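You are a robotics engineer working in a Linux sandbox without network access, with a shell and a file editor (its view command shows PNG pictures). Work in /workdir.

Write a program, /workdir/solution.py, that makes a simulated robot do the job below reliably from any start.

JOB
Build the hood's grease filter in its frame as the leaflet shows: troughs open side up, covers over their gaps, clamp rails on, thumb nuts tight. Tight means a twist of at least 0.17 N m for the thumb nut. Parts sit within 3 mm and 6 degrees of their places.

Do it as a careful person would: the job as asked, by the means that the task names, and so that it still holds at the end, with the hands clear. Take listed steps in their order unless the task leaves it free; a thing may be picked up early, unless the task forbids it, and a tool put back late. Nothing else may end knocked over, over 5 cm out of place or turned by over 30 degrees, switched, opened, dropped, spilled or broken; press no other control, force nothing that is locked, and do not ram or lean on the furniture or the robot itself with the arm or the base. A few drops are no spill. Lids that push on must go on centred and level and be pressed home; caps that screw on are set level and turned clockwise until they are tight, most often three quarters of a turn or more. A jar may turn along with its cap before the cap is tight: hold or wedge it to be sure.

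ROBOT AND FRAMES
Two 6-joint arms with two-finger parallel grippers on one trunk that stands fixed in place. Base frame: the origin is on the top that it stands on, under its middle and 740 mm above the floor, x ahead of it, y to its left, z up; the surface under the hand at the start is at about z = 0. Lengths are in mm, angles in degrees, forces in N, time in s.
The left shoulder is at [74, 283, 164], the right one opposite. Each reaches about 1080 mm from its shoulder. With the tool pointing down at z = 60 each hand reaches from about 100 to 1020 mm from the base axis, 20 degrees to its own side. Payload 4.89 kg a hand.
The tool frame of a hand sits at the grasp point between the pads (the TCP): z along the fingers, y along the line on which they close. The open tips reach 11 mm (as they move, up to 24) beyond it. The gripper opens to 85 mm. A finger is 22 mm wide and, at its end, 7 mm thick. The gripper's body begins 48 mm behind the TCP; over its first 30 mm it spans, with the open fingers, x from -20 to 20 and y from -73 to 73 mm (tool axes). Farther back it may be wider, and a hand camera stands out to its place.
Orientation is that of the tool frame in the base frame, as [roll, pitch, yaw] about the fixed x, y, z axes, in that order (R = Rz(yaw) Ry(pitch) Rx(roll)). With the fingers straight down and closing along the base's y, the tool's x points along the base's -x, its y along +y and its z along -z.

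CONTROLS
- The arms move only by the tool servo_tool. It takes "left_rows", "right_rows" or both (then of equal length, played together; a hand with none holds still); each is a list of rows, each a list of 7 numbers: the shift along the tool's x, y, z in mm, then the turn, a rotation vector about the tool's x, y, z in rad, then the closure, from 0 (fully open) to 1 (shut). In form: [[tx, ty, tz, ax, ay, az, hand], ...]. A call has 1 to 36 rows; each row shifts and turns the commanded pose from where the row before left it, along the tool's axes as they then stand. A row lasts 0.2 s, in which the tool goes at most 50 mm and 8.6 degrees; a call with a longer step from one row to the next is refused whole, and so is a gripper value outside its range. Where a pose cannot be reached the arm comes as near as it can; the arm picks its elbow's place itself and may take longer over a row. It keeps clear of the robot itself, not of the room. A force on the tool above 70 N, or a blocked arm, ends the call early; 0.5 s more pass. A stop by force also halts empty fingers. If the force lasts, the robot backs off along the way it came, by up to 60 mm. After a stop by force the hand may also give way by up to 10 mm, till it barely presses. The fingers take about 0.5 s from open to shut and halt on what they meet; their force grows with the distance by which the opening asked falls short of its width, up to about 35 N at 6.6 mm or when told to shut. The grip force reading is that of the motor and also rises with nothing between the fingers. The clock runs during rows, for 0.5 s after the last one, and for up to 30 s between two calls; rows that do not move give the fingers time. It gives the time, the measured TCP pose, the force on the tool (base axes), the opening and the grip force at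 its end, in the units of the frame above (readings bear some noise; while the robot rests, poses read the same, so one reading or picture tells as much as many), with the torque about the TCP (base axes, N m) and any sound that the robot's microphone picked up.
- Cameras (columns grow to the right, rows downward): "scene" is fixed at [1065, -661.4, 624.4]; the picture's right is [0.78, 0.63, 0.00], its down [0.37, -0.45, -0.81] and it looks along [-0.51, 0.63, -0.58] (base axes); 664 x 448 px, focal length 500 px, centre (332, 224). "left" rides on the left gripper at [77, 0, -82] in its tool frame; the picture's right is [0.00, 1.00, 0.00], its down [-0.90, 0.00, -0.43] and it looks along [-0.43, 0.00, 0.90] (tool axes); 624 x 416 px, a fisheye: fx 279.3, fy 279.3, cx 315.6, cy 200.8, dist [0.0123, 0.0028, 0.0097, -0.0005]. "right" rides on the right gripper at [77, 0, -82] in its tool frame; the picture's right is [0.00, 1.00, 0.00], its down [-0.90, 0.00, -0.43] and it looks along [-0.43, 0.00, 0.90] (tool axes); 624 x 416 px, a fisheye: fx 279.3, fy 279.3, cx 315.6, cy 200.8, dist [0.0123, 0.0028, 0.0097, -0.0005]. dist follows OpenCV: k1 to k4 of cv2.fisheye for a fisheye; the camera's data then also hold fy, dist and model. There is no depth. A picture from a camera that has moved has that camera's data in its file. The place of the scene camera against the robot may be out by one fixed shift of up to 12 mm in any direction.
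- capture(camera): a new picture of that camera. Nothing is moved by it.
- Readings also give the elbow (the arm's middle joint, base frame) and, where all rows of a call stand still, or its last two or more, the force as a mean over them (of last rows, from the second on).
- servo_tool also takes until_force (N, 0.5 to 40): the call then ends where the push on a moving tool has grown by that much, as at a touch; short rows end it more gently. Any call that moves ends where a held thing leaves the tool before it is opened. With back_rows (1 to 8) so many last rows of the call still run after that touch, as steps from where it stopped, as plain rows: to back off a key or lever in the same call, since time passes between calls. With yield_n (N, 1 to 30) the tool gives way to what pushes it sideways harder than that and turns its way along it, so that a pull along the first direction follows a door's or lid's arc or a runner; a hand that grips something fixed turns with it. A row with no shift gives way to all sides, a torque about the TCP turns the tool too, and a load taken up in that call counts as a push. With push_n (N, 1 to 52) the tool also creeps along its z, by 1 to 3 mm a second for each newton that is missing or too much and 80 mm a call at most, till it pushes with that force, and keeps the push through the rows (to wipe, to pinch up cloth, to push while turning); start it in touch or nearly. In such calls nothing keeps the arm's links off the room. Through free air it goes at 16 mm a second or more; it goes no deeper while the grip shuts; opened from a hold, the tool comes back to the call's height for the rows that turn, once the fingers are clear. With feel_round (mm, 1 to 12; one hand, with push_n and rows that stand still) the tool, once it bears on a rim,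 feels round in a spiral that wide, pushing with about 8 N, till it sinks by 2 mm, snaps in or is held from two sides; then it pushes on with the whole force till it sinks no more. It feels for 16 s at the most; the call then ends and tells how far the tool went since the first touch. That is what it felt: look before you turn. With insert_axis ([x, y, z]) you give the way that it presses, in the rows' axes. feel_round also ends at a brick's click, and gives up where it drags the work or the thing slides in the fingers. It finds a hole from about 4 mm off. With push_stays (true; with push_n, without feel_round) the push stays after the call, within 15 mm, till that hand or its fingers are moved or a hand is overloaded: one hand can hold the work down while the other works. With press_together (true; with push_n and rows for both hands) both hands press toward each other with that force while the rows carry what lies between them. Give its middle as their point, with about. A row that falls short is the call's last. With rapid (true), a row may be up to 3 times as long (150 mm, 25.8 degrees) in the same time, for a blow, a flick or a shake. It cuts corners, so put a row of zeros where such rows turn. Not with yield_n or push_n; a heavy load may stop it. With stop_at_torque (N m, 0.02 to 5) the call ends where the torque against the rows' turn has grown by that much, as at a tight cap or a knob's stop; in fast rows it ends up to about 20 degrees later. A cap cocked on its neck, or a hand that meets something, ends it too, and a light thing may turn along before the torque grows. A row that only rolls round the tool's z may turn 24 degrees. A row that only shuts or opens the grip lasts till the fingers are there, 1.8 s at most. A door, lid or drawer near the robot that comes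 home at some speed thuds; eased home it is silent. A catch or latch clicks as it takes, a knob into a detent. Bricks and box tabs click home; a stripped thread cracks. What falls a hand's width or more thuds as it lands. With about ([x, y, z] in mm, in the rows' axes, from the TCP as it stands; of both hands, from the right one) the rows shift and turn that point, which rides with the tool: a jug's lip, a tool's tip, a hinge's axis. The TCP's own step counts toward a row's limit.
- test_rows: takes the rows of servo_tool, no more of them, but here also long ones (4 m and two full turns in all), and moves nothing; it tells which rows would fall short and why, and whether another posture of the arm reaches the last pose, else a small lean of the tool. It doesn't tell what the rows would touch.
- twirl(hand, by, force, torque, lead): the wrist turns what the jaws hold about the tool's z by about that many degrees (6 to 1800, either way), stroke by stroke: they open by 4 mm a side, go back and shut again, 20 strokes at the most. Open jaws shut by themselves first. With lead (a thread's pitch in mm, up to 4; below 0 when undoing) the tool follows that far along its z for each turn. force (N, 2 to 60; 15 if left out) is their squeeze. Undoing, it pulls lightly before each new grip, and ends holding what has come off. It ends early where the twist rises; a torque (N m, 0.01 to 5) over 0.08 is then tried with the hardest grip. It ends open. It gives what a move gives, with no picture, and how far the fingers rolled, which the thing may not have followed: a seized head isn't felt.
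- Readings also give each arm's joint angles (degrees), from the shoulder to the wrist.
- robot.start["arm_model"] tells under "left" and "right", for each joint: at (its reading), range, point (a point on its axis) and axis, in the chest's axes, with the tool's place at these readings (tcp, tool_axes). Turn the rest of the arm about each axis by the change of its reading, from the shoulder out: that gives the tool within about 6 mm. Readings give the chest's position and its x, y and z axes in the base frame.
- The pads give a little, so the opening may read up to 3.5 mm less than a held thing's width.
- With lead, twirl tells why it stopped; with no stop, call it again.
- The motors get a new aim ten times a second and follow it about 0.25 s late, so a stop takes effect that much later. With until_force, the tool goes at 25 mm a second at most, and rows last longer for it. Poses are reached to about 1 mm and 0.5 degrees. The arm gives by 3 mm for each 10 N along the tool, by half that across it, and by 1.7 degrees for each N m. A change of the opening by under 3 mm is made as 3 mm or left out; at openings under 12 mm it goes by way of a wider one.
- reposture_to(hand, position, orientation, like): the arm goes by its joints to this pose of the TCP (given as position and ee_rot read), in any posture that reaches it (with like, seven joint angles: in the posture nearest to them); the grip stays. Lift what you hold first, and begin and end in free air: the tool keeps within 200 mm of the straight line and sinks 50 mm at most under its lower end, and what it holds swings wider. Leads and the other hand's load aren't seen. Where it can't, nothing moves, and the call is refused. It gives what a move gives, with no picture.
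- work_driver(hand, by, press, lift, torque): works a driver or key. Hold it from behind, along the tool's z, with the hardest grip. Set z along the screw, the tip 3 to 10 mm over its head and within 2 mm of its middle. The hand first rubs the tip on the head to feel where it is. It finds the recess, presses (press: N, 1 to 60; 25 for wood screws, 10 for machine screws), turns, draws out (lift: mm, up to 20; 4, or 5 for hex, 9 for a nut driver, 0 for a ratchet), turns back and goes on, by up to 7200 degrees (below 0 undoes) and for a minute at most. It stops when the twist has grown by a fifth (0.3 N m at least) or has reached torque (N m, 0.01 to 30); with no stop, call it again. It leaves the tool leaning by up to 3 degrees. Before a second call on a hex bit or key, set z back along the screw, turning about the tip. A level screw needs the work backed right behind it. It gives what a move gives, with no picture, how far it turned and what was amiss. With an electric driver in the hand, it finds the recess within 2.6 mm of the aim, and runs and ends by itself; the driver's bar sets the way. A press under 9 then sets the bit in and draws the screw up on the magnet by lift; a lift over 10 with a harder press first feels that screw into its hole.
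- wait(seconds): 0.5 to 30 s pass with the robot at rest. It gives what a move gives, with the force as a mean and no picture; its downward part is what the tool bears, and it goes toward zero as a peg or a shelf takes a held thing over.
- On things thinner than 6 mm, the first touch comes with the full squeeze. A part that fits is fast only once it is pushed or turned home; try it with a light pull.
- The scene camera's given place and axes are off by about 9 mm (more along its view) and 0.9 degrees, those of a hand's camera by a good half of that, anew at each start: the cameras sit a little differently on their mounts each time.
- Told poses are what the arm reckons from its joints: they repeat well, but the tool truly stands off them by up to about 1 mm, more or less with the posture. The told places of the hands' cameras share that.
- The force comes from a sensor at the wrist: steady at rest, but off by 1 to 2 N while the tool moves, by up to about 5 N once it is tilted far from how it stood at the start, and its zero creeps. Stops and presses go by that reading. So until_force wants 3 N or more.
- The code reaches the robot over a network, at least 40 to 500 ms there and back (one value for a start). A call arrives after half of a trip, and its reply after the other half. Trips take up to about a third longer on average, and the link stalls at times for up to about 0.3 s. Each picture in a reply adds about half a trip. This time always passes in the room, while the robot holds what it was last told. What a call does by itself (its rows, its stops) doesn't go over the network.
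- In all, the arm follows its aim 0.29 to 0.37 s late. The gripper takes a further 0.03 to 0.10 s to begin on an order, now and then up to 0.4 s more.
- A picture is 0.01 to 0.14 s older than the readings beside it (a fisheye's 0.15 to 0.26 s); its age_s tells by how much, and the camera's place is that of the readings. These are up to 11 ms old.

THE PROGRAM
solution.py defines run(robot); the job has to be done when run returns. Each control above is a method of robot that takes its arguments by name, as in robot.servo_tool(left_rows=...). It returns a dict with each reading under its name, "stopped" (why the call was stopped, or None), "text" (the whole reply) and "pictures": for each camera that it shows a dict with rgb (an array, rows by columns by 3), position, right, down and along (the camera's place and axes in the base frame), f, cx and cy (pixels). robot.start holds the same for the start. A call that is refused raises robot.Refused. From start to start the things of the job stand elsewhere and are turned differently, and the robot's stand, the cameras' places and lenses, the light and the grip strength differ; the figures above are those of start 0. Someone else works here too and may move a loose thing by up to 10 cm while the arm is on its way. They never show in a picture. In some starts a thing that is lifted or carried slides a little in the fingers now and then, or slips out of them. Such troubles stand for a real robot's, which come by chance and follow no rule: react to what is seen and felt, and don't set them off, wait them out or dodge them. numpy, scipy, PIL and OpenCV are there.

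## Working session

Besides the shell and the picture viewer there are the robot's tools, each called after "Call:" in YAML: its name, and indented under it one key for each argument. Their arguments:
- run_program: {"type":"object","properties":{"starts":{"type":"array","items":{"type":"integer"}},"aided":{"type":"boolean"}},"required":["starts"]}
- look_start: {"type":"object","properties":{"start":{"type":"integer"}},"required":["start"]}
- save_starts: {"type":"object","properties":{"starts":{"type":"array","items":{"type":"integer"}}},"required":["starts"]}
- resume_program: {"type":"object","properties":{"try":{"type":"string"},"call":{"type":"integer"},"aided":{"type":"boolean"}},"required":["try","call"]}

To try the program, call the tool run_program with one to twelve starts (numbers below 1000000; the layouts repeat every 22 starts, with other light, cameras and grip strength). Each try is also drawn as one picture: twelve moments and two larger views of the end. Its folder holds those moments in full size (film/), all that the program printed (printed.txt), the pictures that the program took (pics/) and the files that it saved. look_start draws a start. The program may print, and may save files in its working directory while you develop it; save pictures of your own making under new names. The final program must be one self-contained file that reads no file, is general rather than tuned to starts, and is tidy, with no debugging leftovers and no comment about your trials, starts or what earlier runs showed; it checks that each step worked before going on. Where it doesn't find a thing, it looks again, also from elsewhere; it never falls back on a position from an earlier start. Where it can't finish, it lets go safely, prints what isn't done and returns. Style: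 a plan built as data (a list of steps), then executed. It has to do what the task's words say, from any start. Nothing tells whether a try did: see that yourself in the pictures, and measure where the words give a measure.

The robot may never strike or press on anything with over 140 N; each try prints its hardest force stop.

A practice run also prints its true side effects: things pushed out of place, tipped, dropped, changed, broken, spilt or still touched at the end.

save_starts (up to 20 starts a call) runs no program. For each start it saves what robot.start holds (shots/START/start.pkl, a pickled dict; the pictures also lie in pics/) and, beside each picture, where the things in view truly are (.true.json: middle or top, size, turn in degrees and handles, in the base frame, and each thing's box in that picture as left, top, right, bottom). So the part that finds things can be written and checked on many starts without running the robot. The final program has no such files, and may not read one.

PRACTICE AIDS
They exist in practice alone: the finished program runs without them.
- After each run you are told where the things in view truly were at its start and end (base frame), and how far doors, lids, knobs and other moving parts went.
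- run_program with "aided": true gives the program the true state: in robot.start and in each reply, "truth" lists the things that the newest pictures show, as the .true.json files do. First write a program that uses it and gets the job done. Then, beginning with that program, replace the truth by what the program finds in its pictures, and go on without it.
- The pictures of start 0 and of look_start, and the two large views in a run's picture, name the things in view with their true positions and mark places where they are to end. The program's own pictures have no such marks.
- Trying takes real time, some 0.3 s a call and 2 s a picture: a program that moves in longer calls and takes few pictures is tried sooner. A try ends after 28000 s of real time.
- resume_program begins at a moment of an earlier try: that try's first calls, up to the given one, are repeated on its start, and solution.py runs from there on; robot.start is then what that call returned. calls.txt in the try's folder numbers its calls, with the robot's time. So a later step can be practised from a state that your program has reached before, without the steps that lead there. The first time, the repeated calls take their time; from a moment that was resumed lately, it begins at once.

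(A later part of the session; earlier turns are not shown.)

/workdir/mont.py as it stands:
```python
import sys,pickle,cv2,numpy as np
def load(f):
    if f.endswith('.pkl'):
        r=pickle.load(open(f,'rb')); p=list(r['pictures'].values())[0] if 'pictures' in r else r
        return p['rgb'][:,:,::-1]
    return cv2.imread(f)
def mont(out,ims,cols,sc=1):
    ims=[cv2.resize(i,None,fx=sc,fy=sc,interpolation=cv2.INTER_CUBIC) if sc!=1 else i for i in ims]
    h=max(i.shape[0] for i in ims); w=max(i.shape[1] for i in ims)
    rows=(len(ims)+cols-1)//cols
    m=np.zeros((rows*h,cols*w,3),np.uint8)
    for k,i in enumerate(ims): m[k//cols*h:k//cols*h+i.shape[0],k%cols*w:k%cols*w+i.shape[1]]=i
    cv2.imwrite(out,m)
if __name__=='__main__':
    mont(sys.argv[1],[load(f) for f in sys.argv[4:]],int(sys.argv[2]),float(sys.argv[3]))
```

```bash
cd /workdir && cat src/d_job.py; cat src/dev_tail.txt; cat mk.sh; cat lg.sh; cat dev.py
```

```text
# ---------------------------------------------------------------- the job

@dataclass(frozen=True, eq=False)
class Kind:
    """How one kind of part is handled; the heights are those of its underside."""
    shape: Shape
    side: str  # the arm on whose side it is laid out
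    seats: list  # its places in the frame
    grip: np.ndarray  # the tool's pose on it
    openings: tuple  # of the fingers on their way down to it, widest first
    squeeze: float  # the opening asked to hold it
    width: float  # the opening read when it is held
    release: float  # the opening that frees it in the frame
    carry: float  # its height on the way
    aside: tuple  # how far from its seat it is held for a free look at that
    hover: float  # its height for the last look
    play: tuple  # how far it may have slid in the fingers, along and about its axes


def grip_at(along, height):
    return shift(along, 0, height) @ turn(x=180)


TROUGHS = Kind(TROUGH, "right", [shift(0, y, 3) for y in (-90, -30, 30, 90)], grip_at(10, 25.5), (52, 46),
               squeeze=31, width=39.9, release=47, carry=65, aside=(35, 0), hover=36, play=(4, .02, .05, .02, 3, .02))
COVERS = Kind(COVER, "left", [shift(0, y, 14) for y in (-60, 0, 60)], grip_at(24, 27), (52, 46),
              squeeze=31, width=39.9, release=47, carry=65, aside=(35, 0), hover=36, play=(4, .02, .05, .02, 3, .02))
RAILS = Kind(RAIL, "left", [shift(x, 0, 32) @ turn(z=90) for x in (121, -121)], grip_at(8, 44.5), (30,),
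             squeeze=0, width=12, release=20, carry=82, aside=(0, 40), hover=52, play=(4, 1, 2, 1, 3, 1))
NUTS = Kind(NUT, "right", [shift(x, y, 35) for x, y in STUDS], grip_at(0, 26.5), (36, 32),
            squeeze=15, width=24, release=33, carry=82, aside=(-35, 0), hover=70, play=(2, .3, 1, .02, 5, .02))

APPROACH = 19.0  # the way from the last look at a part down to the grip
ON_STUD = 41.5  # the height of a nut that has dropped onto the start of its thread
STROKE = 150.0  # how far the wrist rolls to either side when it turns a nut
TIGHT = 0.26  # N m
RETRIES = [(0, 0), (0, 0), (1.2, 0), (-1.2, 0), (0, 1.2), (0, -1.2), (0, 0)]  # shifts for a part that is caught
FLAT = (4, 4, 0.5, 0.02, 0.02, 1.5)  # the spread of a fit that only slides and turns on the bench


def lookouts(arm):
    """Poses for a look over the frame and its front, and over the middle, far and near parts of the arm's side."""
    y = 300 * arm.sign
    return {"frame": tool_at((520, 40, 300)), "front": tool_at((600, 0, 280)) @ turn(y=-10),
            "side": tool_at((510, y, 300)), "far": tool_at((560, y, 300)) @ turn(y=-15),
            "near": tool_at((450, y, 300)) @ turn(y=15), "outer": tool_at((480, 1.6 * y, 300))}


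def resting(pose, heights):
    """A pose that is all but level and at one of these heights is taken to be just that."""
    height = min(heights, key=lambda z: abs(z - pose[2, 3]))
    return shift(z=height) @ on_bench(pose) if tilt(pose) < 2.5 and abs(height - pose[2, 3]) < 4 else pose


class Job:
    def __init__(self, robot):
        self.robot = robot
        readings = dict(robot.start)
        self.arms = {side: Arm(robot, side, readings) for side in ("right", "left")}
        self.frame = None  # with all that has been built into it
        self.free = {kind: list(kind.seats) for kind in (TROUGHS, COVERS, RAILS, NUTS)}
        self.built = []  # the parts in their seats, in the frame's own axes
        self.loose = []  # the parts that have been seen lying about
        self.failures = []  # the places where a part has been tried in vain
        self.target = None  # the place of the part that is being tried
        self.leaflet = None

    # the arms' turns

    def park(self, arm):
        pose = tool_at((400, 330 * arm.sign, 450))
        if gap(arm.pose, pose) > 10:
            arm.travel(pose)

    def use(self, side):
        for arm in self.arms.values():
            if arm.side != side:
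                self.park(arm)
        return self.arms[side]

    def look_from(self, arm, pose):
        arm.travel(pose, opening=85)
        return arm.look()

    # the frame

    def search_frame(self, arm, first):
        shape, places = self.frame.shape if self.frame else FRAME, lookouts(arm)
        for name in dict.fromkeys((first, "frame", "front", "side")):
            view = self.look_from(arm, places[name])
            pose = find_frame(shape, view, (480, 40), 200)
            if pose is not None:
                if self.frame and pose[:3, 0] @ self.frame.pose[:3, 0] < 0:
                    pose = pose @ turn(z=180)
                self.frame = Thing(shape, pose)
                return view
        raise Trouble("the frame is not to be seen")

    def survey(self, side):
        """Finds the frame and the leaflet, and learns from the frame how the hand's camera truly sits."""
        arm = self.use(side)
        views = [self.search_frame(arm, "side")]
        x, y = self.frame.pose[:2, 3]
        for place, yaw in (((x, y - 17 * arm.sign, 220), 90), ((x - 40, y, 300), 180)):
            views.append(self.look_from(arm, tool_at(place, -arm.sign * yaw)))
        found = calibrate(views, self.frame.shape, self.frame.pose)
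        if found is None:
            raise Trouble("the views of the frame do not agree")
        arm.mount, self.frame.pose = found
        for view in views:
            view.pose = view.told @ arm.mount
        leaflet = find_leaflet(views[1:])
        if leaflet is not None:
            self.leaflet = Thing(LEAFLET, leaflet)
            for each in self.arms.values():
                each.leaflet = leaflet
        note("survey", self.frame.pose, leaflet, arm.mount)

    def refit_frame(self, views, others=()):
        shape = self.frame.shape
        near = likeliest(shape, around(self.frame.pose, span(8, 2), span(8, 2), yaws=span(2, 1)), views, 2, others)
        fit = best_fit(refine(shape, pose, views, FLAT, (4, 3, 2, 1.5), others) for pose in near)
        note("frame", fit, inv(self.frame.pose) @ fit.pose)
        if not fit.holds(0.4):
            raise Trouble("the frame is not where it was")
        self.frame.pose = fit.pose

    def seat_under(self, kind, pose, within):
        """The free seat, if any, whose middle is this near to the pose, seen from above."""
        local = inv(self.frame.pose) @ pose
        return next((seat for seat in self.free[kind] if norm((local - seat)[:2, 3]) < within), None)

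    def build_in(self, kind, seat, pose):
        self.free[kind] = [other for other in self.free[kind] if other is not seat]
        self.built.append(Thing(kind.shape, pose))
        self.frame = Thing(self.frame.shape.holding(kind.shape, pose), self.frame.pose)

    # finding the loose parts

    def scan(self, kind, view):
        """Notes the loose parts that this view shows."""
        centre = np.r_[np.clip(view.pose[0, 3] + 60, 420, 520), view.pose[1, 3]]
        built = [Thing(part.shape, self.frame.pose @ part.pose) for part in self.built]
        if kind is NUTS:
            for part in built:
                if part.shape is NUT:
                    view.blank(part.middle + 1.6 * (part.corners - part.middle))
            found = [nut for nut in find_nuts(view, centre, 360) if 100 < nut.middle[0] < 740
                     and not (self.leaflet and LEAFLET.hides(apply(inv(self.leaflet.pose), [nut.middle]),
                                                             apply(inv(self.leaflet.pose), view.pose[:3, 3]))[0])]
        else:
            shapes = [COVER, RAIL] if kind is COVERS else [kind.shape]
            found = [bar for shape in shapes for z in ((BOARD, 30) if self.failures else (BOARD,))
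                     for bar in find_bars(shape, view, centre, 240, z)]
            found = [bar for bar in found if (self.frame.distance(apply(bar.pose, bar.shape.steel)) < -3).mean() < 0.3
                     and not any(part.shape is bar.shape and gap(part.pose, bar.pose) < 20 for part in built)]
        kept = []
        for thing in sorted(found, key=lambda thing: -thing.sure):
            if not any(overlap(thing, other) and abs(thing.pose[:3, 0] @ other.pose[:3, 0]) > 0.95 for other in kept):
                kept.append(thing)
        self.loose = kept + [thing for thing in self.loose if not any(overlap(thing, new) for new in kept)]
        note("scan", *kept)

    def promise(self, thing):
        return thing.sure - 0.25 * sum(norm(thing.middle[:2] - place[:2]) < 25 for place in self.failures)

    def seek(self, kind):
        """The next part of this kind: what lies on the frame or on other parts goes first."""
        def known(least):
            return [thing for thing in self.loose if thing.shape is kind.shape and self.promise(thing) > least]

        other = "left" if kind.side == "right" else "right"
        tour = ([(kind.side, name) for name in ("front", "far", "near", "outer", "frame")]
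                + [(other, "far"), (other, "near")] if kind is NUTS
                else [(kind.side, name) for name in ("side", "far", "near", "outer", "frame")])
        for side, name in tour:
            if known(0.7):
                break
            arm = self.use(side)
            self.scan(kind, self.look_from(arm, lookouts(arm)[name]))
        candidates = known(0.7) or known(0.0)
        if not candidates:
            raise Trouble(f"no {kind.shape.name} is to be seen")
        thing = max(candidates, key=lambda thing: overlap(thing, self.frame) + (
            0.001 * thing.middle[1] if kind is NUTS else self.promise(thing) + 0.1 * (thing.middle[2] > 30)))
        self.loose.remove(thing)
        self.target = thing.middle
        return thing

    # taking a part and setting it down

    def room(self, tool, opening):
        """How far the fingers at this pose are from the frame and the loose parts."""
        points = apply(tool, np.vstack([halfway(corners) for corners in hand_boxes(opening)]))
        return min(thing.distance(points).min() for thing in self.loose + [self.frame])

    def take(self, arm, kind, thing, grip, opening):
        """Grips the part with the tool at the pose grip on it, and lifts it."""
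        back = shift(z=-APPROACH)
        arm.travel(thing.pose @ grip @ back, opening=opening)
        fit = refine(kind.shape, thing.pose, [arm.look()], (2, 2, 0.05, 0.02, 0.02, 0.02 if kind is NUTS else 1),
                     (6, 4, 3, 2), self.loose + [self.frame])
        note("pre", fit, inv(thing.pose) @ fit.pose)
        if not fit.holds(0.3) or gap(fit.pose, thing.pose) > 5:
            raise Trouble(f"the {kind.shape.name} is not where it was")
        arm.align(fit.pose @ grip @ back)
        short = arm.feel_towards(fit.pose @ grip)
        if short > 6.5:
            raise Trouble(f"the fingers met something on their way down to the {kind.shape.name}")
        if short > 1.5:
            arm.move(arm.pose @ shift(z=-1))
        arm.set_opening(kind.squeeze)
        note("grip", short, arm.width)
        if abs(arm.width - kind.width) > 2.5:
            arm.let_go(opening)
            raise Trouble(f"the {kind.shape.name} is not well in the fingers")
        slid = (inv(fit.pose @ grip) @ arm.pose)[:3, 3] * [1, 0, 1]
        arm.load = Load(kind.shape, inv(grip @ shift(*slid)), arm.pose, arm.width)
        arm.move(shift(z=25) @ arm.pose, stride=15)

    def set_down(self, arm, tool, opening):
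        """Lowers what the hand holds at this pose till it is borne, and lets go."""
        arm.travel(shift(z=20) @ tool, height=125)
        arm.feel_towards(shift(z=-10) @ tool, force=4)
        arm.move(shift(z=0.7) @ arm.pose)
        arm.let_go(opening)
        arm.move(shift(z=40) @ arm.pose, stride=20)

    def refit_load(self, arm, kind):
        """Sees how the part lies in the fingers; returns the view without it."""
        view, held = arm.look(), arm.held[0]
        fit = refine(kind.shape, held.pose, [view], kind.play)
        if not fit.holds(0.5):
            starts = [held.pose @ shift(x, 0, z) @ turn(y=pitch) for pitch in span(15, 1.5)
                      for x in span(16, 2) for z in span(6, 3)]
            fit = best_fit([fit] + [refine(kind.shape, pose, [view], kind.play)
                                    for pose in likeliest(kind.shape, starts, [view], 3)])
        note("held", fit, inv(held.pose) @ fit.pose)
        if not fit.holds(0.35):
            raise Trouble(f"the {kind.shape.name} has turned in the fingers")
        arm.load.pose = inv(arm.pose) @ fit.pose
        view.blank(arm.held[0].corners)
        return view

    def set_in(self, arm, kind, seat, rest):
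        """Brings the held part over its seat and lowers it till it is borne at the height rest."""
        def tool(height, x=0.0, y=0.0):
            place = self.frame.pose @ seat @ shift(x, y, height - seat[2, 3])
            return place @ inv(arm.load.pose)

        site = tool(kind.carry, kind.aside[0], np.copysign(kind.aside[1], inv(seat)[1, 3]))
        arm.travel(site, height=site[2, 3])
        views = [self.refit_load(arm, kind)]
        self.refit_frame(views)
        for retry in RETRIES:
            arm.move(tool(kind.hover), stride=20)
            views = [views[0], self.refit_load(arm, kind)]
            self.refit_frame(views[1:] if kind in (TROUGHS, COVERS) else views)
            if kind is NUTS:
                self.refit_stud(seat, views)
            arm.align(tool(kind.hover, *retry))
            if kind.hover > 53:
                arm.move(tool(52, *retry), stride=20)
            arm.feel_towards(tool(rest - 3, *retry))
            above = (inv(self.frame.pose) @ arm.held[0].pose)[2, 3] - rest
            note("set", above, arm.reading("wrist_force"), arm.reading("wrist_torque"))
            if above < 2.5:
                self.frame.pose = shift(*(self.frame.pose @ seat)[:3, :2] @ retry) @ self.frame.pose
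                return
            arm.move(shift(z=12) @ arm.pose, stride=15)
        raise Trouble(f"the {kind.shape.name} does not go into its seat")

    # troughs, covers and rails

    def grips_on(self, arm, kind, thing, turns):
        """The best grip on a part that may be taken at any of these turns, and the opening for it."""
        def merit(choice):
            tool = thing.pose @ choice[0]
            return arm.ease(tool) + 4 * min(self.room(tool, choice[1]), 4) + 0.2 * choice[1]

        return max(((turn(z=angle) @ kind.grip, opening) for angle in turns for opening in kind.openings), key=merit)

    def inspect_bar(self, arm, kind, bar):
        grip, opening = self.grips_on(arm, kind, bar, (0, 180))
        arm.travel(shift(z=75) @ levelled(bar.pose) @ grip, opening=opening)
        view = arm.look()
        if overlap(bar, self.frame):
            self.refit_frame([view], [bar])
        fit = fit_bar(kind.shape, bar.pose, [view], self.loose + [self.frame])
        note("bar", fit, fit.pose, inv(self.frame.pose) @ fit.pose)
        if not fit.holds(0.45) or not colours_agree(kind.shape, fit.pose, view):
            raise Trouble(f"no {kind.shape.name} lies where one was seen")
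< truncated lines 295-353 >
...se @ grip
            tips = apply(tool, np.vstack([halfway(corners[corners[:, 2] > 0]) for corners in hand_boxes(opening)[:5:4]]))
            low = tips[tips[:, 2] < BOARD + 1] * [1, 1, 0] + [0, 0, BOARD]
            on_board = len(low) > 0 and green(view.sample(view.project(low))[0]).any()
            return arm.ease(tool) + 4 * min(self.room(tool, opening), 5) + 0.5 * opening + bonus - 15 * on_board

        (grip, _), opening = max(((grip, opening) for grip in grips for opening in NUTS.openings), key=merit)
        return grip, opening

    def bare_spot(self, arm):
        for name in ("side", "far", "near"):
            spot = free_board(self.look_from(arm, lookouts(arm)[name]), (500, 320 * arm.sign), 200)
            if spot is not None:
                return spot
        raise Trouble("there is no room to turn a thumb nut over")

    def turn_up(self, arm, nut, view, spot):
        """Takes a fallen nut across its wheel, tips it towards upright and sets it down on the spot."""
        wheel, lean, floor = apply(nut.pose, [0, 0, WHEEL]), tilt(nut.pose), nut.corners[:, 2].min()
        grips = []
        for towards in range(0, 360, 30) if lean > 165 else [heading(nut.pose[:3, 2])]:
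            for pitch in np.array([1, 0.5, 0]) * min(30, 0.4 * lean):
                tool = tool_at(wheel, towards + 180) @ turn(y=-pitch) @ shift(z=6 - fingertip(NUTS.width))
                lowest = apply(tool, hand_boxes(NUTS.width)[0])[:, 2].min()
                grips.append((inv(nut.pose) @ shift(z=max(0, floor + 1.2 - lowest)) @ tool, 0.4 * pitch))
        grip, opening = self.nut_grip(arm, nut, grips, view)
        self.take(arm, NUTS, nut, grip, opening)
        pitch = min(50, lean - (180 - tilt(arm.pose)))
        wheel = apply(arm.load.pose, [0, 0, WHEEL])
        tool = max((tool_at(spot + [0, 0, 13], yaw) @ turn(y=pitch) @ shift(*-wheel) for yaw in range(0, 360, 30)),
                   key=arm.ease)
        self.set_down(arm, tool, 36)
        nut.pose = shift(*spot)

    def regrip(self, arm, seat, turned):
        """Takes the nut afresh, with the wrist rolled back for a full stroke."""
        arm.set_opening(NUTS.release)
        arm.roll(-STROKE - arm.rolled, 23.5)
        place = self.frame.pose @ seat @ shift(z=max(0, ON_STUD - seat[2, 3] - turned / 360)) @ NUTS.grip
        arm.align(tool_at(place[:3, 3], yaw_and_swing(arm.pose)[0]), within=0.8)
        arm.set_opening(NUTS.squeeze)
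        if abs(arm.width - NUTS.width) > 2.5:
            raise Trouble("the thumb nut is not on its stud")

    def tighten(self, arm, seat, turned):
        """Runs the nut down in quick strokes, then tightens it slowly."""
        while True:
            angle, stopped = arm.roll(STROKE - arm.rolled, 23.5, lead=1.0, stop_at_torque=0.15)
            turned += angle
            note("stroke", turned, stopped, arm.reading("wrist_force"), arm.reading("wrist_torque"), arm.width)
            if turned > 9 * 360:
                raise Trouble("the thumb nut does not take the thread")
            self.regrip(arm, seat, turned)
            if stopped:
                break
        curve(arm)
        angle, stopped = arm.roll(120, 3.0, stop_at_torque=TIGHT)
        note("tight", turned + angle, angle, stopped, arm.reading("wrist_torque"))
        arm.set_opening(NUTS.release)
        arm.move(shift(z=30) @ arm.pose, stride=15)
        if not stopped:
            raise Trouble("the thumb nut has not come tight")

    def screw_on(self, kind):
        nut = self.seek(kind)
        tools = [tool_at((*nut.middle[:2], 40), yaw) for yaw in (0, 90, 180, 270)]
        arm = self.use(max(self.arms, key=lambda side: max(map(self.arms[side].ease, tools)) + 12 * (side == kind.side)))
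        views, spot = self.inspect_nut(arm, nut), None
        for _ in range(4):
            if tilt(nut.pose) > 20:
                spot = self.bare_spot(arm) if spot is None else spot
                self.turn_up(arm, nut, views[-1], spot)
                views = self.inspect_nut(arm, nut)
        if tilt(nut.pose) > 20:
            raise Trouble("the thumb nut does not stay upright")
        seat = self.seat_under(kind, nut.pose, 4)
        if seat is None:
            grip, opening = self.nut_grip(arm, nut, [(turn(z=a) @ kind.grip, 0) for a in range(0, 360, 20)], views[-1])
            nut.pose = nut.pose @ grip @ inv(kind.grip)
            self.take(arm, kind, nut, kind.grip, opening)
            seat = max(self.free[kind], key=lambda seat: arm.ease(tool_at(apply(self.frame.pose @ seat, [0, 0, 35]))))
            start = arm.rolled_back(tool_at(apply(self.frame.pose @ seat, [0, 0, 35])), STROKE - 10)
            yaw = heading((inv(self.frame.pose) @ start)[:3, 0])
            self.set_in(arm, kind, seat @ turn(z=yaw), ON_STUD)
            arm.load, turned = None, 0.0
            if tilt(arm.pose) < 178.5:
                self.regrip(arm, seat, turned)
        else:
            self.frame.pose = shift(*(nut.pose - self.frame.pose @ seat)[:2, 3]) @ self.frame.pose
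            turned = 360 * np.clip(ON_STUD - nut.pose[2, 3], 0, 6)
            arm.travel(nut.pose @ kind.grip @ shift(z=-APPROACH), opening=kind.openings[0])
            arm.feel_towards(nut.pose @ kind.grip)
            self.regrip(arm, seat, turned)
        self.tighten(arm, seat, turned)
        self.inspect_nut(arm, nut)
        local = inv(self.frame.pose) @ nut.pose
        note("final nut", local)
        if gap(local, seat) > 3 or tilt(local) > 6:
            raise Trouble("the thumb nut is not down on its rail")
        self.build_in(kind, seat, seat)

    # carrying out the plan

    def free_hands(self):
        """Puts back what a hand holds, and lifts the hands off the work."""
        for arm in self.arms.values():
            if arm.load:
                if arm.pose[2, 3] < 100:
                    arm.move(shift(z=25) @ arm.pose, stride=15)
                self.set_down(arm, arm.load.taken_at, arm.load.width + 8)
            elif arm.pose[2, 3] < 100:
                if arm.reading("grip_force") > 10:
                    arm.set_opening(arm.width + 8)
                arm.move(shift(z=105 - arm.pose[2, 3]) @ arm.pose, stride=20)

    def attempt(self, step, tries=7):
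        for trial in range(tries):
            self.target = None
            try:
                if trial:
                    self.free_hands()
                    self.loose = []
                    if step.subject in self.free:
                        self.scan(step.subject, self.search_frame(self.use(step.subject.side), "frame"))
                step.action(self, step.subject)
                note("DONE", step.name)
                return True
            except (Trouble, self.robot.Refused) as trouble:
                print(f"{step.name}: {trouble}")
                note("TROUBLE", str(trouble))
                if self.target is not None:
                    self.failures.append(self.target)
        return False

    def withdraw(self):
        for action in [self.free_hands] + [lambda arm=arm: self.park(arm) for arm in self.arms.values()]:
            try:
                action()
            except (Trouble, self.robot.Refused) as trouble:
                print(f"withdrawing: {trouble}")


@dataclass(frozen=True)
class Step:
    name: str
    action: object
    subject: object


PLAN = [Step(f"survey by the {side} hand", Job.survey, side) for side in ("left", "right")] + [
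    Step(f"{kind.shape.name} {number}", action, kind)
    for kind, action in ((TROUGHS, Job.lay_bar), (COVERS, Job.lay_bar), (RAILS, Job.lay_bar), (NUTS, Job.screw_on))
    for number in range(1, len(kind.seats) + 1)]


def run(robot):
    job = Job(robot)
    for index, step in enumerate(PLAN):
        if not job.attempt(step):
            print("Not done:", ", ".join(step.name for step in PLAN[index:]))
            break
    job.withdraw()


# ---- development only
import os, pickle, time, json
_LOG = open("log.txt", "w")
_STATE = {"n": 0, "pic": 0, "clock": 0}
def _fmt(x):
    if isinstance(x, Fit): return "fit[%.2f %.2f %.2f]" % (x.lengthwise, x.crosswise, x.share)
    if isinstance(x, Thing): return "%s%s%.2f" % (x.shape.name[:5], _fmt(x.pose), x.sure)
    if isinstance(x, np.ndarray) and x.shape == (4, 4):
        return "(%.1f %.1f %.1f y%.1f r%.1f p%.1f)" % (*x[:3, 3], *Rotation.from_matrix(x[:3, :3]).as_euler("ZYX", degrees=True)[[0, 2, 1]])
    if isinstance(x, np.ndarray): return str(np.round(x, 2).tolist())
    if isinstance(x, float): return "%.2f" % x
    return str(x)
def note(*a):
    print("c%d p%d t%.0f" % (_STATE["n"], _STATE["pic"], _STATE["clock"]), *map(_fmt, a), file=_LOG, flush=True)
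    if a[0] == "DONE":
        j = _STATE["job"]
        pickle.dump(dict(step=a[1], mounts={k: v.mount for k, v in j.arms.items()}, closure={k: v.closure for k, v in j.arms.items()}, frame=j.frame.pose, leaflet=j.leaflet and j.leaflet.pose,
                         built=[(t.shape.name, t.pose) for t in j.built], loose=[(t.shape.name, t.pose, t.sure) for t in j.loose]), open("state_%d.pkl" % _STATE["n"], "wb"))
RESUME = None
def _restore(j):
    global PLAN
    st = pickle.load(open(RESUME, "rb")); K = {k.shape.name: k for k in j.free}
    _STATE["n"] = int(RESUME.split("_")[-1][:-4])
    j.frame = Thing(FRAME, st["frame"])
    if st["leaflet"] is not None: j.leaflet = Thing(LEAFLET, st["leaflet"])
    for k, a in j.arms.items(): a.mount, a.closure, a.leaflet = st["mounts"][k], st["closure"][k], st["leaflet"]
    for n, p in st["built"]: j.build_in(K[n], j.seat_under(K[n], j.frame.pose @ p, 10), p)
    j.loose = [Thing(K[n].shape, p, s) for n, p, s in st["loose"]]
    PLAN = PLAN[[s.name for s in PLAN].index(st["step"]) + 1:]
def curve(arm):
    pass
class _Robot:
    def __init__(s, r):
        s.r, s.start, s.Refused = r, dict(r.start), r.Refused
        if RESUME and "arm_model" not in s.start: s.start["arm_model"] = pickle.load(open(os.path.dirname(RESUME) + "/model.pkl", "rb"))
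        pickle.dump(s.start["arm_model"], open("model.pkl", "wb"))
    def __getattr__(s, name):
        def call(**k):
            out = getattr(s.r, name)(**k)
            _STATE["n"] += 1; _STATE["clock"] = out.get("clock", _STATE["clock"])
            if out.get("stopped") and "torque grew" not in out["stopped"] and "push" not in out["stopped"][:90]: note("  stop:", out["stopped"][:200])
            for l in out.get("text", "").split("\n"):
                if "sound" in l or "hear" in l or "thud" in l or "crack" in l: note("  text:", l[:200])
            if name == "capture":
                _STATE["pic"] += 1
                _STATE["last"] = out
            return out
        return call
_look = Arm.look
def _devlook(self):
    v = _look(self)
    out = _STATE["last"]; p = dict(out["pictures"][self.side]); rgb = p.pop("rgb")
    job = _STATE["job"]
    pickle.dump(dict(pic=p, png=cv2.imencode(".png", np.asarray(rgb))[1], side=self.side, mount=self.mount, tool=self.pose, width=self.width, truth=out.get("truth"),
                     load=self.load and (self.load.shape.name, self.load.pose), frame=job.frame and job.frame.pose,
                     built=[(t.shape.name, t.pose) for t in job.built], loose=[(t.shape.name, t.pose) for t in job.loose]), open("v%03d.pkl" % _STATE["pic"], "wb"))
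    return v
Arm.look = _devlook
_init = Job.__init__
def _devinit(self, robot):
    _init(self, robot); _STATE["job"] = self
    if RESUME: _restore(self)
Job.__init__ = _devinit
_run = run
def run(robot):
    cv2.setNumThreads(1)
    t = time.time()
    try: _run(_Robot(robot))
    finally: note("END real %.0f cpu %.0f" % (time.time() - t, time.process_time()))
#!/bin/bash
# mk.sh [extra.py ...] : development build
cd /workdir; cat src/[a-z]_*.py src/dev_tail.txt "$@" > solution.py; python3 -m py_compile solution.py && wc -l solution.py
#!/bin/bash
# lg.sh run [from] [to]
sed -e 's/stopped in row \([0-9]*\) (\([a-z]*\) hand): the force on the tool changed.*/touch/' -e 's/r-\?0\.0 p-\?0\.0)/)/g' -e 's/fit\[/[/g' /workdir/runs/$1/log.txt | grep -v 'stop: touch' | awk -v a=${2:-0} -v b=${3:-99999} '{c=substr($1,2)+0; if(c>=a&&c<=b)print}' | cut -c1-${W:-200}
import sys,glob,json,pickle,time,os
src=''.join(open(f).read() for f in sorted(glob.glob('/workdir/src/[a-z]_*.py')))
exec(compile(src,'sol','exec'))
np.set_printoptions(suppress=True,linewidth=200,precision=2)
from mont import mont
NOM=np.eye(4);NOM[:3,:3]=np.array([[0,1,0],[-.9027,0,-.4304],[-.4304,0,.9027]]).T;NOM[:3,3]=77,0,-81.8
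def mkview(pic,mount=np.eye(4),width=85):
    v=View(pic,mount,np.eye(4),width); return View(pic,mount,v.told@inv(NOM),width)
def pk(f,mount=np.eye(4),width=None):
    r=pickle.load(open(f,'rb')); h,p=list(r['pictures'].items())[0]
    v=mkview(p,mount,width or r.get(h+'_width',85)); v.truth=r.get('truth',[]); v.hand=h; return v
def draw(v,things,sc=2,crop=None,mask=False,others=()):
    im=v.image.clip(0,255).astype(np.uint8)[:,:,::-1].copy()
    if mask: im[v.clear==0,0]=140
    im=cv2.resize(im,None,fx=sc,fy=sc,interpolation=cv2.INTER_CUBIC)
    for k,t in enumerate(things):
        P,_=v.visible(t.shape,inv(v.pose)@t.pose,[o for o in list(things)+list(others) if o is not t])
        if len(P):
          for u in (v.project(apply(t.pose,P))+.5)*sc-.5: cv2.circle(im,(int(round(u[0])),int(round(u[1]))),0 if sc>3 else 1,[(0,0,255),(255,0,0),(255,0,255),(0,160,0)][k%4],-1)
    return im if crop is None else im[max(0,crop[1]*sc):crop[3]*sc,max(0,crop[0]*sc):crop[2]*sc]
def show(p): return '(%.1f %.1f %.1f yaw %.1f tilt %.1f)'%(*p[:3,3],heading(p[:3,0]),tilt(p))
def truth(s):
    T={}
    for f in glob.glob(f'/workdir/shots/{s%22}/pics/*.true.json'):
        t=json.load(open(f)); t=t if isinstance(t,list) else t.get('things',t)
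        for x in t:
            if 'centre' in x: T[(x['name'],tuple(x['centre']))]=x
    return list(T.values())
RUNS={int(d.split('start')[1]):d for d in sorted(glob.glob('/workdir/runs/00[78]_*'))}
SH={s.name:s for s in (FRAME,TROUGH,COVER,RAIL,NUT)}
def lv(run,n,blank=True):
    d=pickle.load(open(glob.glob(f'/workdir/runs/{run}')[0]+'/v%03d.pkl'%n,'rb')); p=dict(d['pic']); p['rgb']=cv2.imdecode(d['png'],1)
    v=View(p,np.eye(4) if d['mount'] is None else d['mount'],d['tool'],d['width']); v.d=d; v.rgb=p['rgb']; v.truth=d['truth'] or []
    sh=FRAME
    for nme,q in d['built']: sh=sh.holding(SH[nme],q)
    v.frame=None if d['frame'] is None else Thing(sh,d['frame'])
    v.held=d['load'] and Thing(SH[d['load'][0]],d['tool']@d['load'][1])
    v.loose=[Thing(SH[a],b) for a,b in d['loose']]
    return v
def raw(v,sc=1): return cv2.resize(v.rgb[:,:,::-1],None,fx=sc,fy=sc,interpolation=cv2.INTER_CUBIC)
def sheet(ims,cols,out='/workdir/view/a.png',labels=None):
    ims=[i.copy() for i in ims]
    if labels:
        for i,l in zip(ims,labels): cv2.putText(i,str(l),(4,16),0,0.55,(0,0,255),2)
    while len(ims)%cols: ims.append(np.zeros_like(ims[0]))
    cv2.imwrite(out,np.vstack([np.hstack(ims[i:i+cols]) for i in range(0,len(ims),cols)]))
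```

```bash
cd /workdir && sed -n 280,362p src/d_job.py; cat t7.py | head -60; cat lay.py | head -40; nproc; ls runs
```

```text
            tool = thing.pose @ choice[0]
            return arm.ease(tool) + 4 * min(self.room(tool, choice[1]), 4) + 0.2 * choice[1]

        return max(((turn(z=angle) @ kind.grip, opening) for angle in turns for opening in kind.openings), key=merit)

    def inspect_bar(self, arm, kind, bar):
        grip, opening = self.grips_on(arm, kind, bar, (0, 180))
        arm.travel(shift(z=75) @ levelled(bar.pose) @ grip, opening=opening)
        view = arm.look()
        if overlap(bar, self.frame):
            self.refit_frame([view], [bar])
        fit = fit_bar(kind.shape, bar.pose, [view], self.loose + [self.frame])
        note("bar", fit, fit.pose, inv(self.frame.pose) @ fit.pose)
        if not fit.holds(0.45) or not colours_agree(kind.shape, fit.pose, view):
            raise Trouble(f"no {kind.shape.name} lies where one was seen")
        bar.pose = resting(fit.pose, (kind.seats[0][2, 3], 32) if overlap(bar, self.frame) else (0, BOARD))

    def lay_bar(self, kind):
        bar = self.seek(kind)
        arm = self.use(kind.side)
        for _ in range(4):
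            self.inspect_bar(arm, kind, bar)
            seat, local = self.seat_under(kind, bar.pose, 2.8), inv(self.frame.pose) @ bar.pose
            if seat is not None and gap(local, seat) < 3 and abs(local[:3, 0] @ seat[:3, 0]) > np.cos(np.radians(2)):
                return self.build_in(kind, seat, local)
            grip, opening = self.grips_on(arm, kind, bar, (0, 180))
            if grip[0, 0] < 0:
                bar.pose = bar.pose @ turn(z=180)
            self.take(arm, kind, bar, kind.grip, opening)
            near = self.seat_under(kind, bar.pose, 25)
            seat = max(((self.free[kind][0] if near is None else near) @ turn(z=angle) for angle in (0, 180)),
                       key=lambda seat: arm.ease(self.frame.pose @ seat @ kind.grip))
            self.set_in(arm, kind, seat, seat[2, 3])
            bar.pose = self.frame.pose @ seat
            arm.let_go(kind.release)
            arm.move(shift(z=30) @ arm.pose, stride=15)
        raise Trouble(f"the {kind.shape.name} does not stay in its seat")

    # thumb nuts

    def refit_stud(self, seat, views):
        """Shifts the frame so that this stud is just where it shows."""
        pose = self.frame.pose @ shift(*seat[:2, 3])
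        fit = refine(STUD, pose, views, (1.5, 1.5, 0.05, 0.02, 0.02, 0.02), (4, 3, 2, 1.5))
        note("stud", fit, inv(pose) @ fit.pose)
        if fit.share > 0.4 and gap(fit.pose, pose) < 2.5:
            self.frame.pose = shift(*(fit.pose - pose)[:2, 3]) @ self.frame.pose

    def inspect_nut(self, arm, nut):
        """Looks at a nut from two sides to see where and which way up it lies; returns the views."""
        place = nut.middle
        pairs = [[tool_at((*place[:2], 105), yaw + step) for step in (0, side)]
                 for yaw in range(0, 360, 40) for side in (80, -80)]
        views, spots = [], []
        for tool in max(pairs, key=lambda pair: 1.5 * arm.ease(pair[0]) + arm.ease(pair[1])):
            arm.travel(tool, height=105, opening=NUTS.openings[0])
            views.append(arm.look())
            seen = [spot.middle for spot in find_nuts(views[-1], place, 60, place[2])]
            if not seen:
                raise Trouble("no thumb nut lies where one was seen")
            spots.append(min(seen, key=lambda spot: norm(spot - (spots[0] if spots else place))))
        wheel, off = meeting(views, spots)
        fit = fit_nut(views, wheel, [self.frame]) if off < 6 else None
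        note("nut", wheel, off, fit, fit and fit.pose)
        if fit is None:
            raise Trouble("no thumb nut lies where one was seen")
        nut.pose = resting(shift(*fit.pose[:3, 3]) if tilt(fit.pose) < 4 else fit.pose, (0, BOARD))
        return views

    def nut_grip(self, arm, nut, grips, view):
        """The best of these grips (the tool's pose on the nut, a bonus), and the opening for it."""
        def merit(choice):
            (grip, bonus), opening = choice
            tool = nut.pose @ grip
            tips = apply(tool, np.vstack([halfway(corners[corners[:, 2] > 0]) for corners in hand_boxes(opening)[:5:4]]))
            low = tips[tips[:, 2] < BOARD + 1] * [1, 1, 0] + [0, 0, BOARD]
            on_board = len(low) > 0 and green(view.sample(view.project(low))[0]).any()
            return arm.ease(tool) + 4 * min(self.room(tool, opening), 5) + 0.5 * opening + bonus - 15 * on_board

        (grip, _), opening = max(((grip, opening) for grip in grips for opening in NUTS.openings), key=merit)
        return grip, opening

    def bare_spot(self, arm):
from dev import *
class R: pass
st=pickle.load(open('shots/6/start.pkl','rb')); r=R(); r.start=st
A={s:Arm(r,s,dict(st)) for s in ('left','right')}
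def P(x,z=None):
    c=x['centre']; return shift(c[0],c[1],x['foot_top_z'][0] if z is None else z)@turn(z=x['yaw'])
def layout(s):
    out={}
    for x in truth(s): out.setdefault(x['name'],[]).append(x)
    lf=out.get('leaflet'); L=None
    if lf:
        x=lf[0]; yaw=(x['yaw']%180); L=shift(*x['centre'][:2],0)@turn(z=yaw)@shift(0,-85,0)
    return out,L
if __name__=='__main__':
  for s in range(22):
    out,L=layout(s); F=P(out['filter frame'][0],0)
    for a in A.values(): a.leaflet=L
    def q(a,t):
        x=A[a].angles_for(t); return (np.nan,np.nan) if x is None else (x[0],A[a].leaflet_room(x))
    txt='L%d %s'%(s, 'no leaflet' if L is None else 'lf(%.0f %.0f %.0f)'%(L[0,3],L[1,3],heading(L[:3,0])))
    txt+=' | railpick '+' '.join('%.0f'%max(q('left',P(x)@turn(z=a)@RAILS.grip)[1] for a in (0,180)) for x in out['clamp rail'])
    txt+=' | trpick %.0f'%min(max(q('right',P(x)@turn(z=a)@TROUGHS.grip)[1] for a in (0,180)) for x in out['baffle trough'])
    txt+=' | cov q1 '+' '.join('%.1f/%.0f'%min(q('left',F@se@turn(z=a)@COVERS.grip) for a in (0,180)) for se in COVERS.seats)
    txt+=' | rail L '+' '.join('%.1f/%.0f'%min(q('left',F@se@turn(z=a)@RAILS.grip) for a in (0,180)) for se in RAILS.seats)
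    txt+=' R '+' '.join('%.0f/%.0f'%min(q('right',F@se@turn(z=a)@RAILS.grip) for a in (0,180)) for se in RAILS.seats)
    txt+=' | studs R '+' '.join('%.0f/%.0f'%q('right',tool_at(apply(F@se,[0,0,26]))) for se in NUTS.seats)
    print(txt)
from dev import *
for s in range(22):
    T=truth(s)
    out={}
    for x in T: out.setdefault(x['name'],[]).append(x)
    f=lambda x:'(%d,%d,%d)'%tuple(x['centre'])
    print('L',s,'F',*[f(x)+str(x.get('turn',x.get('yaw'))) for x in out.get('filter frame',[])],'| T',*[f(x) for x in out.get('baffle trough',[])],'| C',*[f(x) for x in out.get('baffle cover',[])],'| R',*[f(x) for x in out.get('clamp rail',[])],'| N',*[f(x) for x in out.get('thumb nut',[])])
print(T[0]); print([x for x in T if x['name']=='thumb nut'][0])
2
002_start1
003_start0
005_start0
006_start0
007_start14
007_start18
007_start6
007_start9
008_start0
008_start10
008_start11
008_start12
008_start15
008_start3
008_start5
008_start8
009_start0
009_start22
009_start44
009_start66
010_start0
010_start22
010_start44
010_start66
011_start88
011_start91
011_start94
011_start97
012_start12
012_start21
012_start5
012_start6
```

```bash
cd /workdir && cat t8.py; echo ------; cat t10.py; echo ------; cat t12.py; echo -----; cat x_map.py
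```

```text
from dev import *
import re,itertools
def TP(x):
    c=x['centre']; return shift(c[0],c[1],x['foot_top_z'][0])@turn(z=x['yaw'])
def cases(name,tags):
    out=[]
    for run in sorted(glob.glob('runs/011_*')):
        for l in open(run+'/log.txt'):
            w=l.split()
            if len(w)>3 and w[3] in tags:
                v=lv(os.path.basename(run),int(w[1][1:]))
                ts=[t for t in v.truth if t['name']==name and t['tilt']==0 and norm(np.array(t['centre'][:2])-v.d['tool'][:2,3])<32]
                if ts:
                    p=TP(ts[0])
                    if p[:3,0]@v.d['tool'][:3,0]<0: p=p@turn(z=180)
                    out.append((run[-2:],w[1],w[3],v,p))
    return out
def mk(fz,fy,yi,yo,top=18,L=98,blur=1.0):
    return Shape("trough", [prism([(yo * s, 0), (yo * s, top), (yi * s, top), (fy * s, fz), (fy * s, 0)], -L, L) for s in (1, -1)] + [box(-L, L, -fy, fy, 0, fz)],
               outline=rectangle(98, 19.5, 18, fz), steel=patch(88, (-6, 0, 6), fz), blur=blur, faint=lambda x, y, z, lengthwise: z < 0.5*fz)
if __name__=='__main__':
    C=cases('baffle trough',('bar','pre')); print(len(C))
    for par in eval(sys.argv[1]):
        S=mk(*par); res={}
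        for run,p,tag,v,T in C:
            f=refine(S,T,[v],[5,5,4,3,3,3],others=[Thing(FRAME,v.frame.pose)])
            d=inv(T)@f.pose; e=np.r_[d[:3,3],rotation_vector(d),f.change[6],f.lengthwise,f.crosswise]
            res.setdefault((tag,T[2,3]),[]).append(e)
        print(par)
        for k,e in res.items():
            if len(e)>3: print('  ',k,len(e),np.mean(e,0),np.std(e,0)[:6])
------
from t8 import *
for run in sorted(glob.glob('runs/011_*')):
    name=os.path.basename(run); L=[l.split() for l in open(run+'/log.txt')]
    for i,w in enumerate(L):
        if len(w)>3 and w[3]=='held':
            v=lv(name,int(w[1][1:]))
            if v.held.shape.name!=sys.argv[1]: continue
            first=L[i-1][3]=='grip'
            t=[t for t in v.truth if sys.argv[1] in t['name'] and 'board' not in t['name']]; t=min(t,key=lambda t:norm(np.array(t['centre'])-v.held.middle))
            start=v.d['tool']@inv(TROUGHS.grip if sys.argv[1]=='trough' else COVERS.grip)
            f=refine(v.held.shape,start,[v],eval(sys.argv[2]))
            d=inv(start)@f.pose; tr=apply(inv(start),t['centre'])-v.held.shape.middle
            print(name[-2:],w[1],'site ' if first else 'hover',np.round(np.r_[apply(d,v.held.shape.middle)[[0,2]]-v.held.shape.middle[[0,2]],rotation_vector(d)[1]],1),'%.2f %.2f'%(f.lengthwise,f.crosswise),'truth',np.round(tr[[0,2]],1),t['tilt'])
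------
from dev import *
ims=[]
for s in (6,5,21,12):
    for ns in ((7,),(8,),(9,),(12,),(14,),(6,7),(3,12)):
        vs=[lv(f'012_start{s}',k) for k in ns]
        st=pickle.load(open(f'runs/012_start{s}/state_14.pkl','rb'))
        for v in vs: v.pose=v.told@st['mounts'][v.d['side']]
        t=time.time(); pose = shift(280, 20) @ turn(z=90)
        near=likeliest(LEAFLET, around(pose, span(170,6), span(50,5), yaws=span(12,2)), vs, 6)
        fits=[refine(LEAFLET, p, vs, [5, 5, .5, .5, .5, 2], (6,4, 3, 2)) for p in near]
        f=max(fits,key=lambda f:f.share)
        print(s,ns,show(f.pose),'%.2f %.2f %.2f'%(f.lengthwise,f.crosswise,f.share),'%.1fs'%(time.time()-t))
        if ns==(7,): ims.append(draw(vs[0],[Thing(LEAFLET,f.pose)],1))
sheet(ims,2)
-----
def _map(job, side):
    arm = job.use(side)
    s = arm.sign
    for pos, yaw, pitch in (((420, 120*s, 420), 170, 25), ((380, 130*s, 620), 170, 10), ((350, 150*s, 520), 170, 10), ((560, 40*s, 400), 170, 40), ((330, 260*s, 600), 130, 10)):
        try:
            arm.travel(tool_at(pos, -s * yaw) @ turn(y=-pitch))
            arm.look()
            note("map", arm.pose, arm.angles)
        except Trouble as t:
            note("TROUBLE", str(t))
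PLAN = PLAN[:2] + [Step("map " + s, _map, s) for s in ("right", "left")]
```

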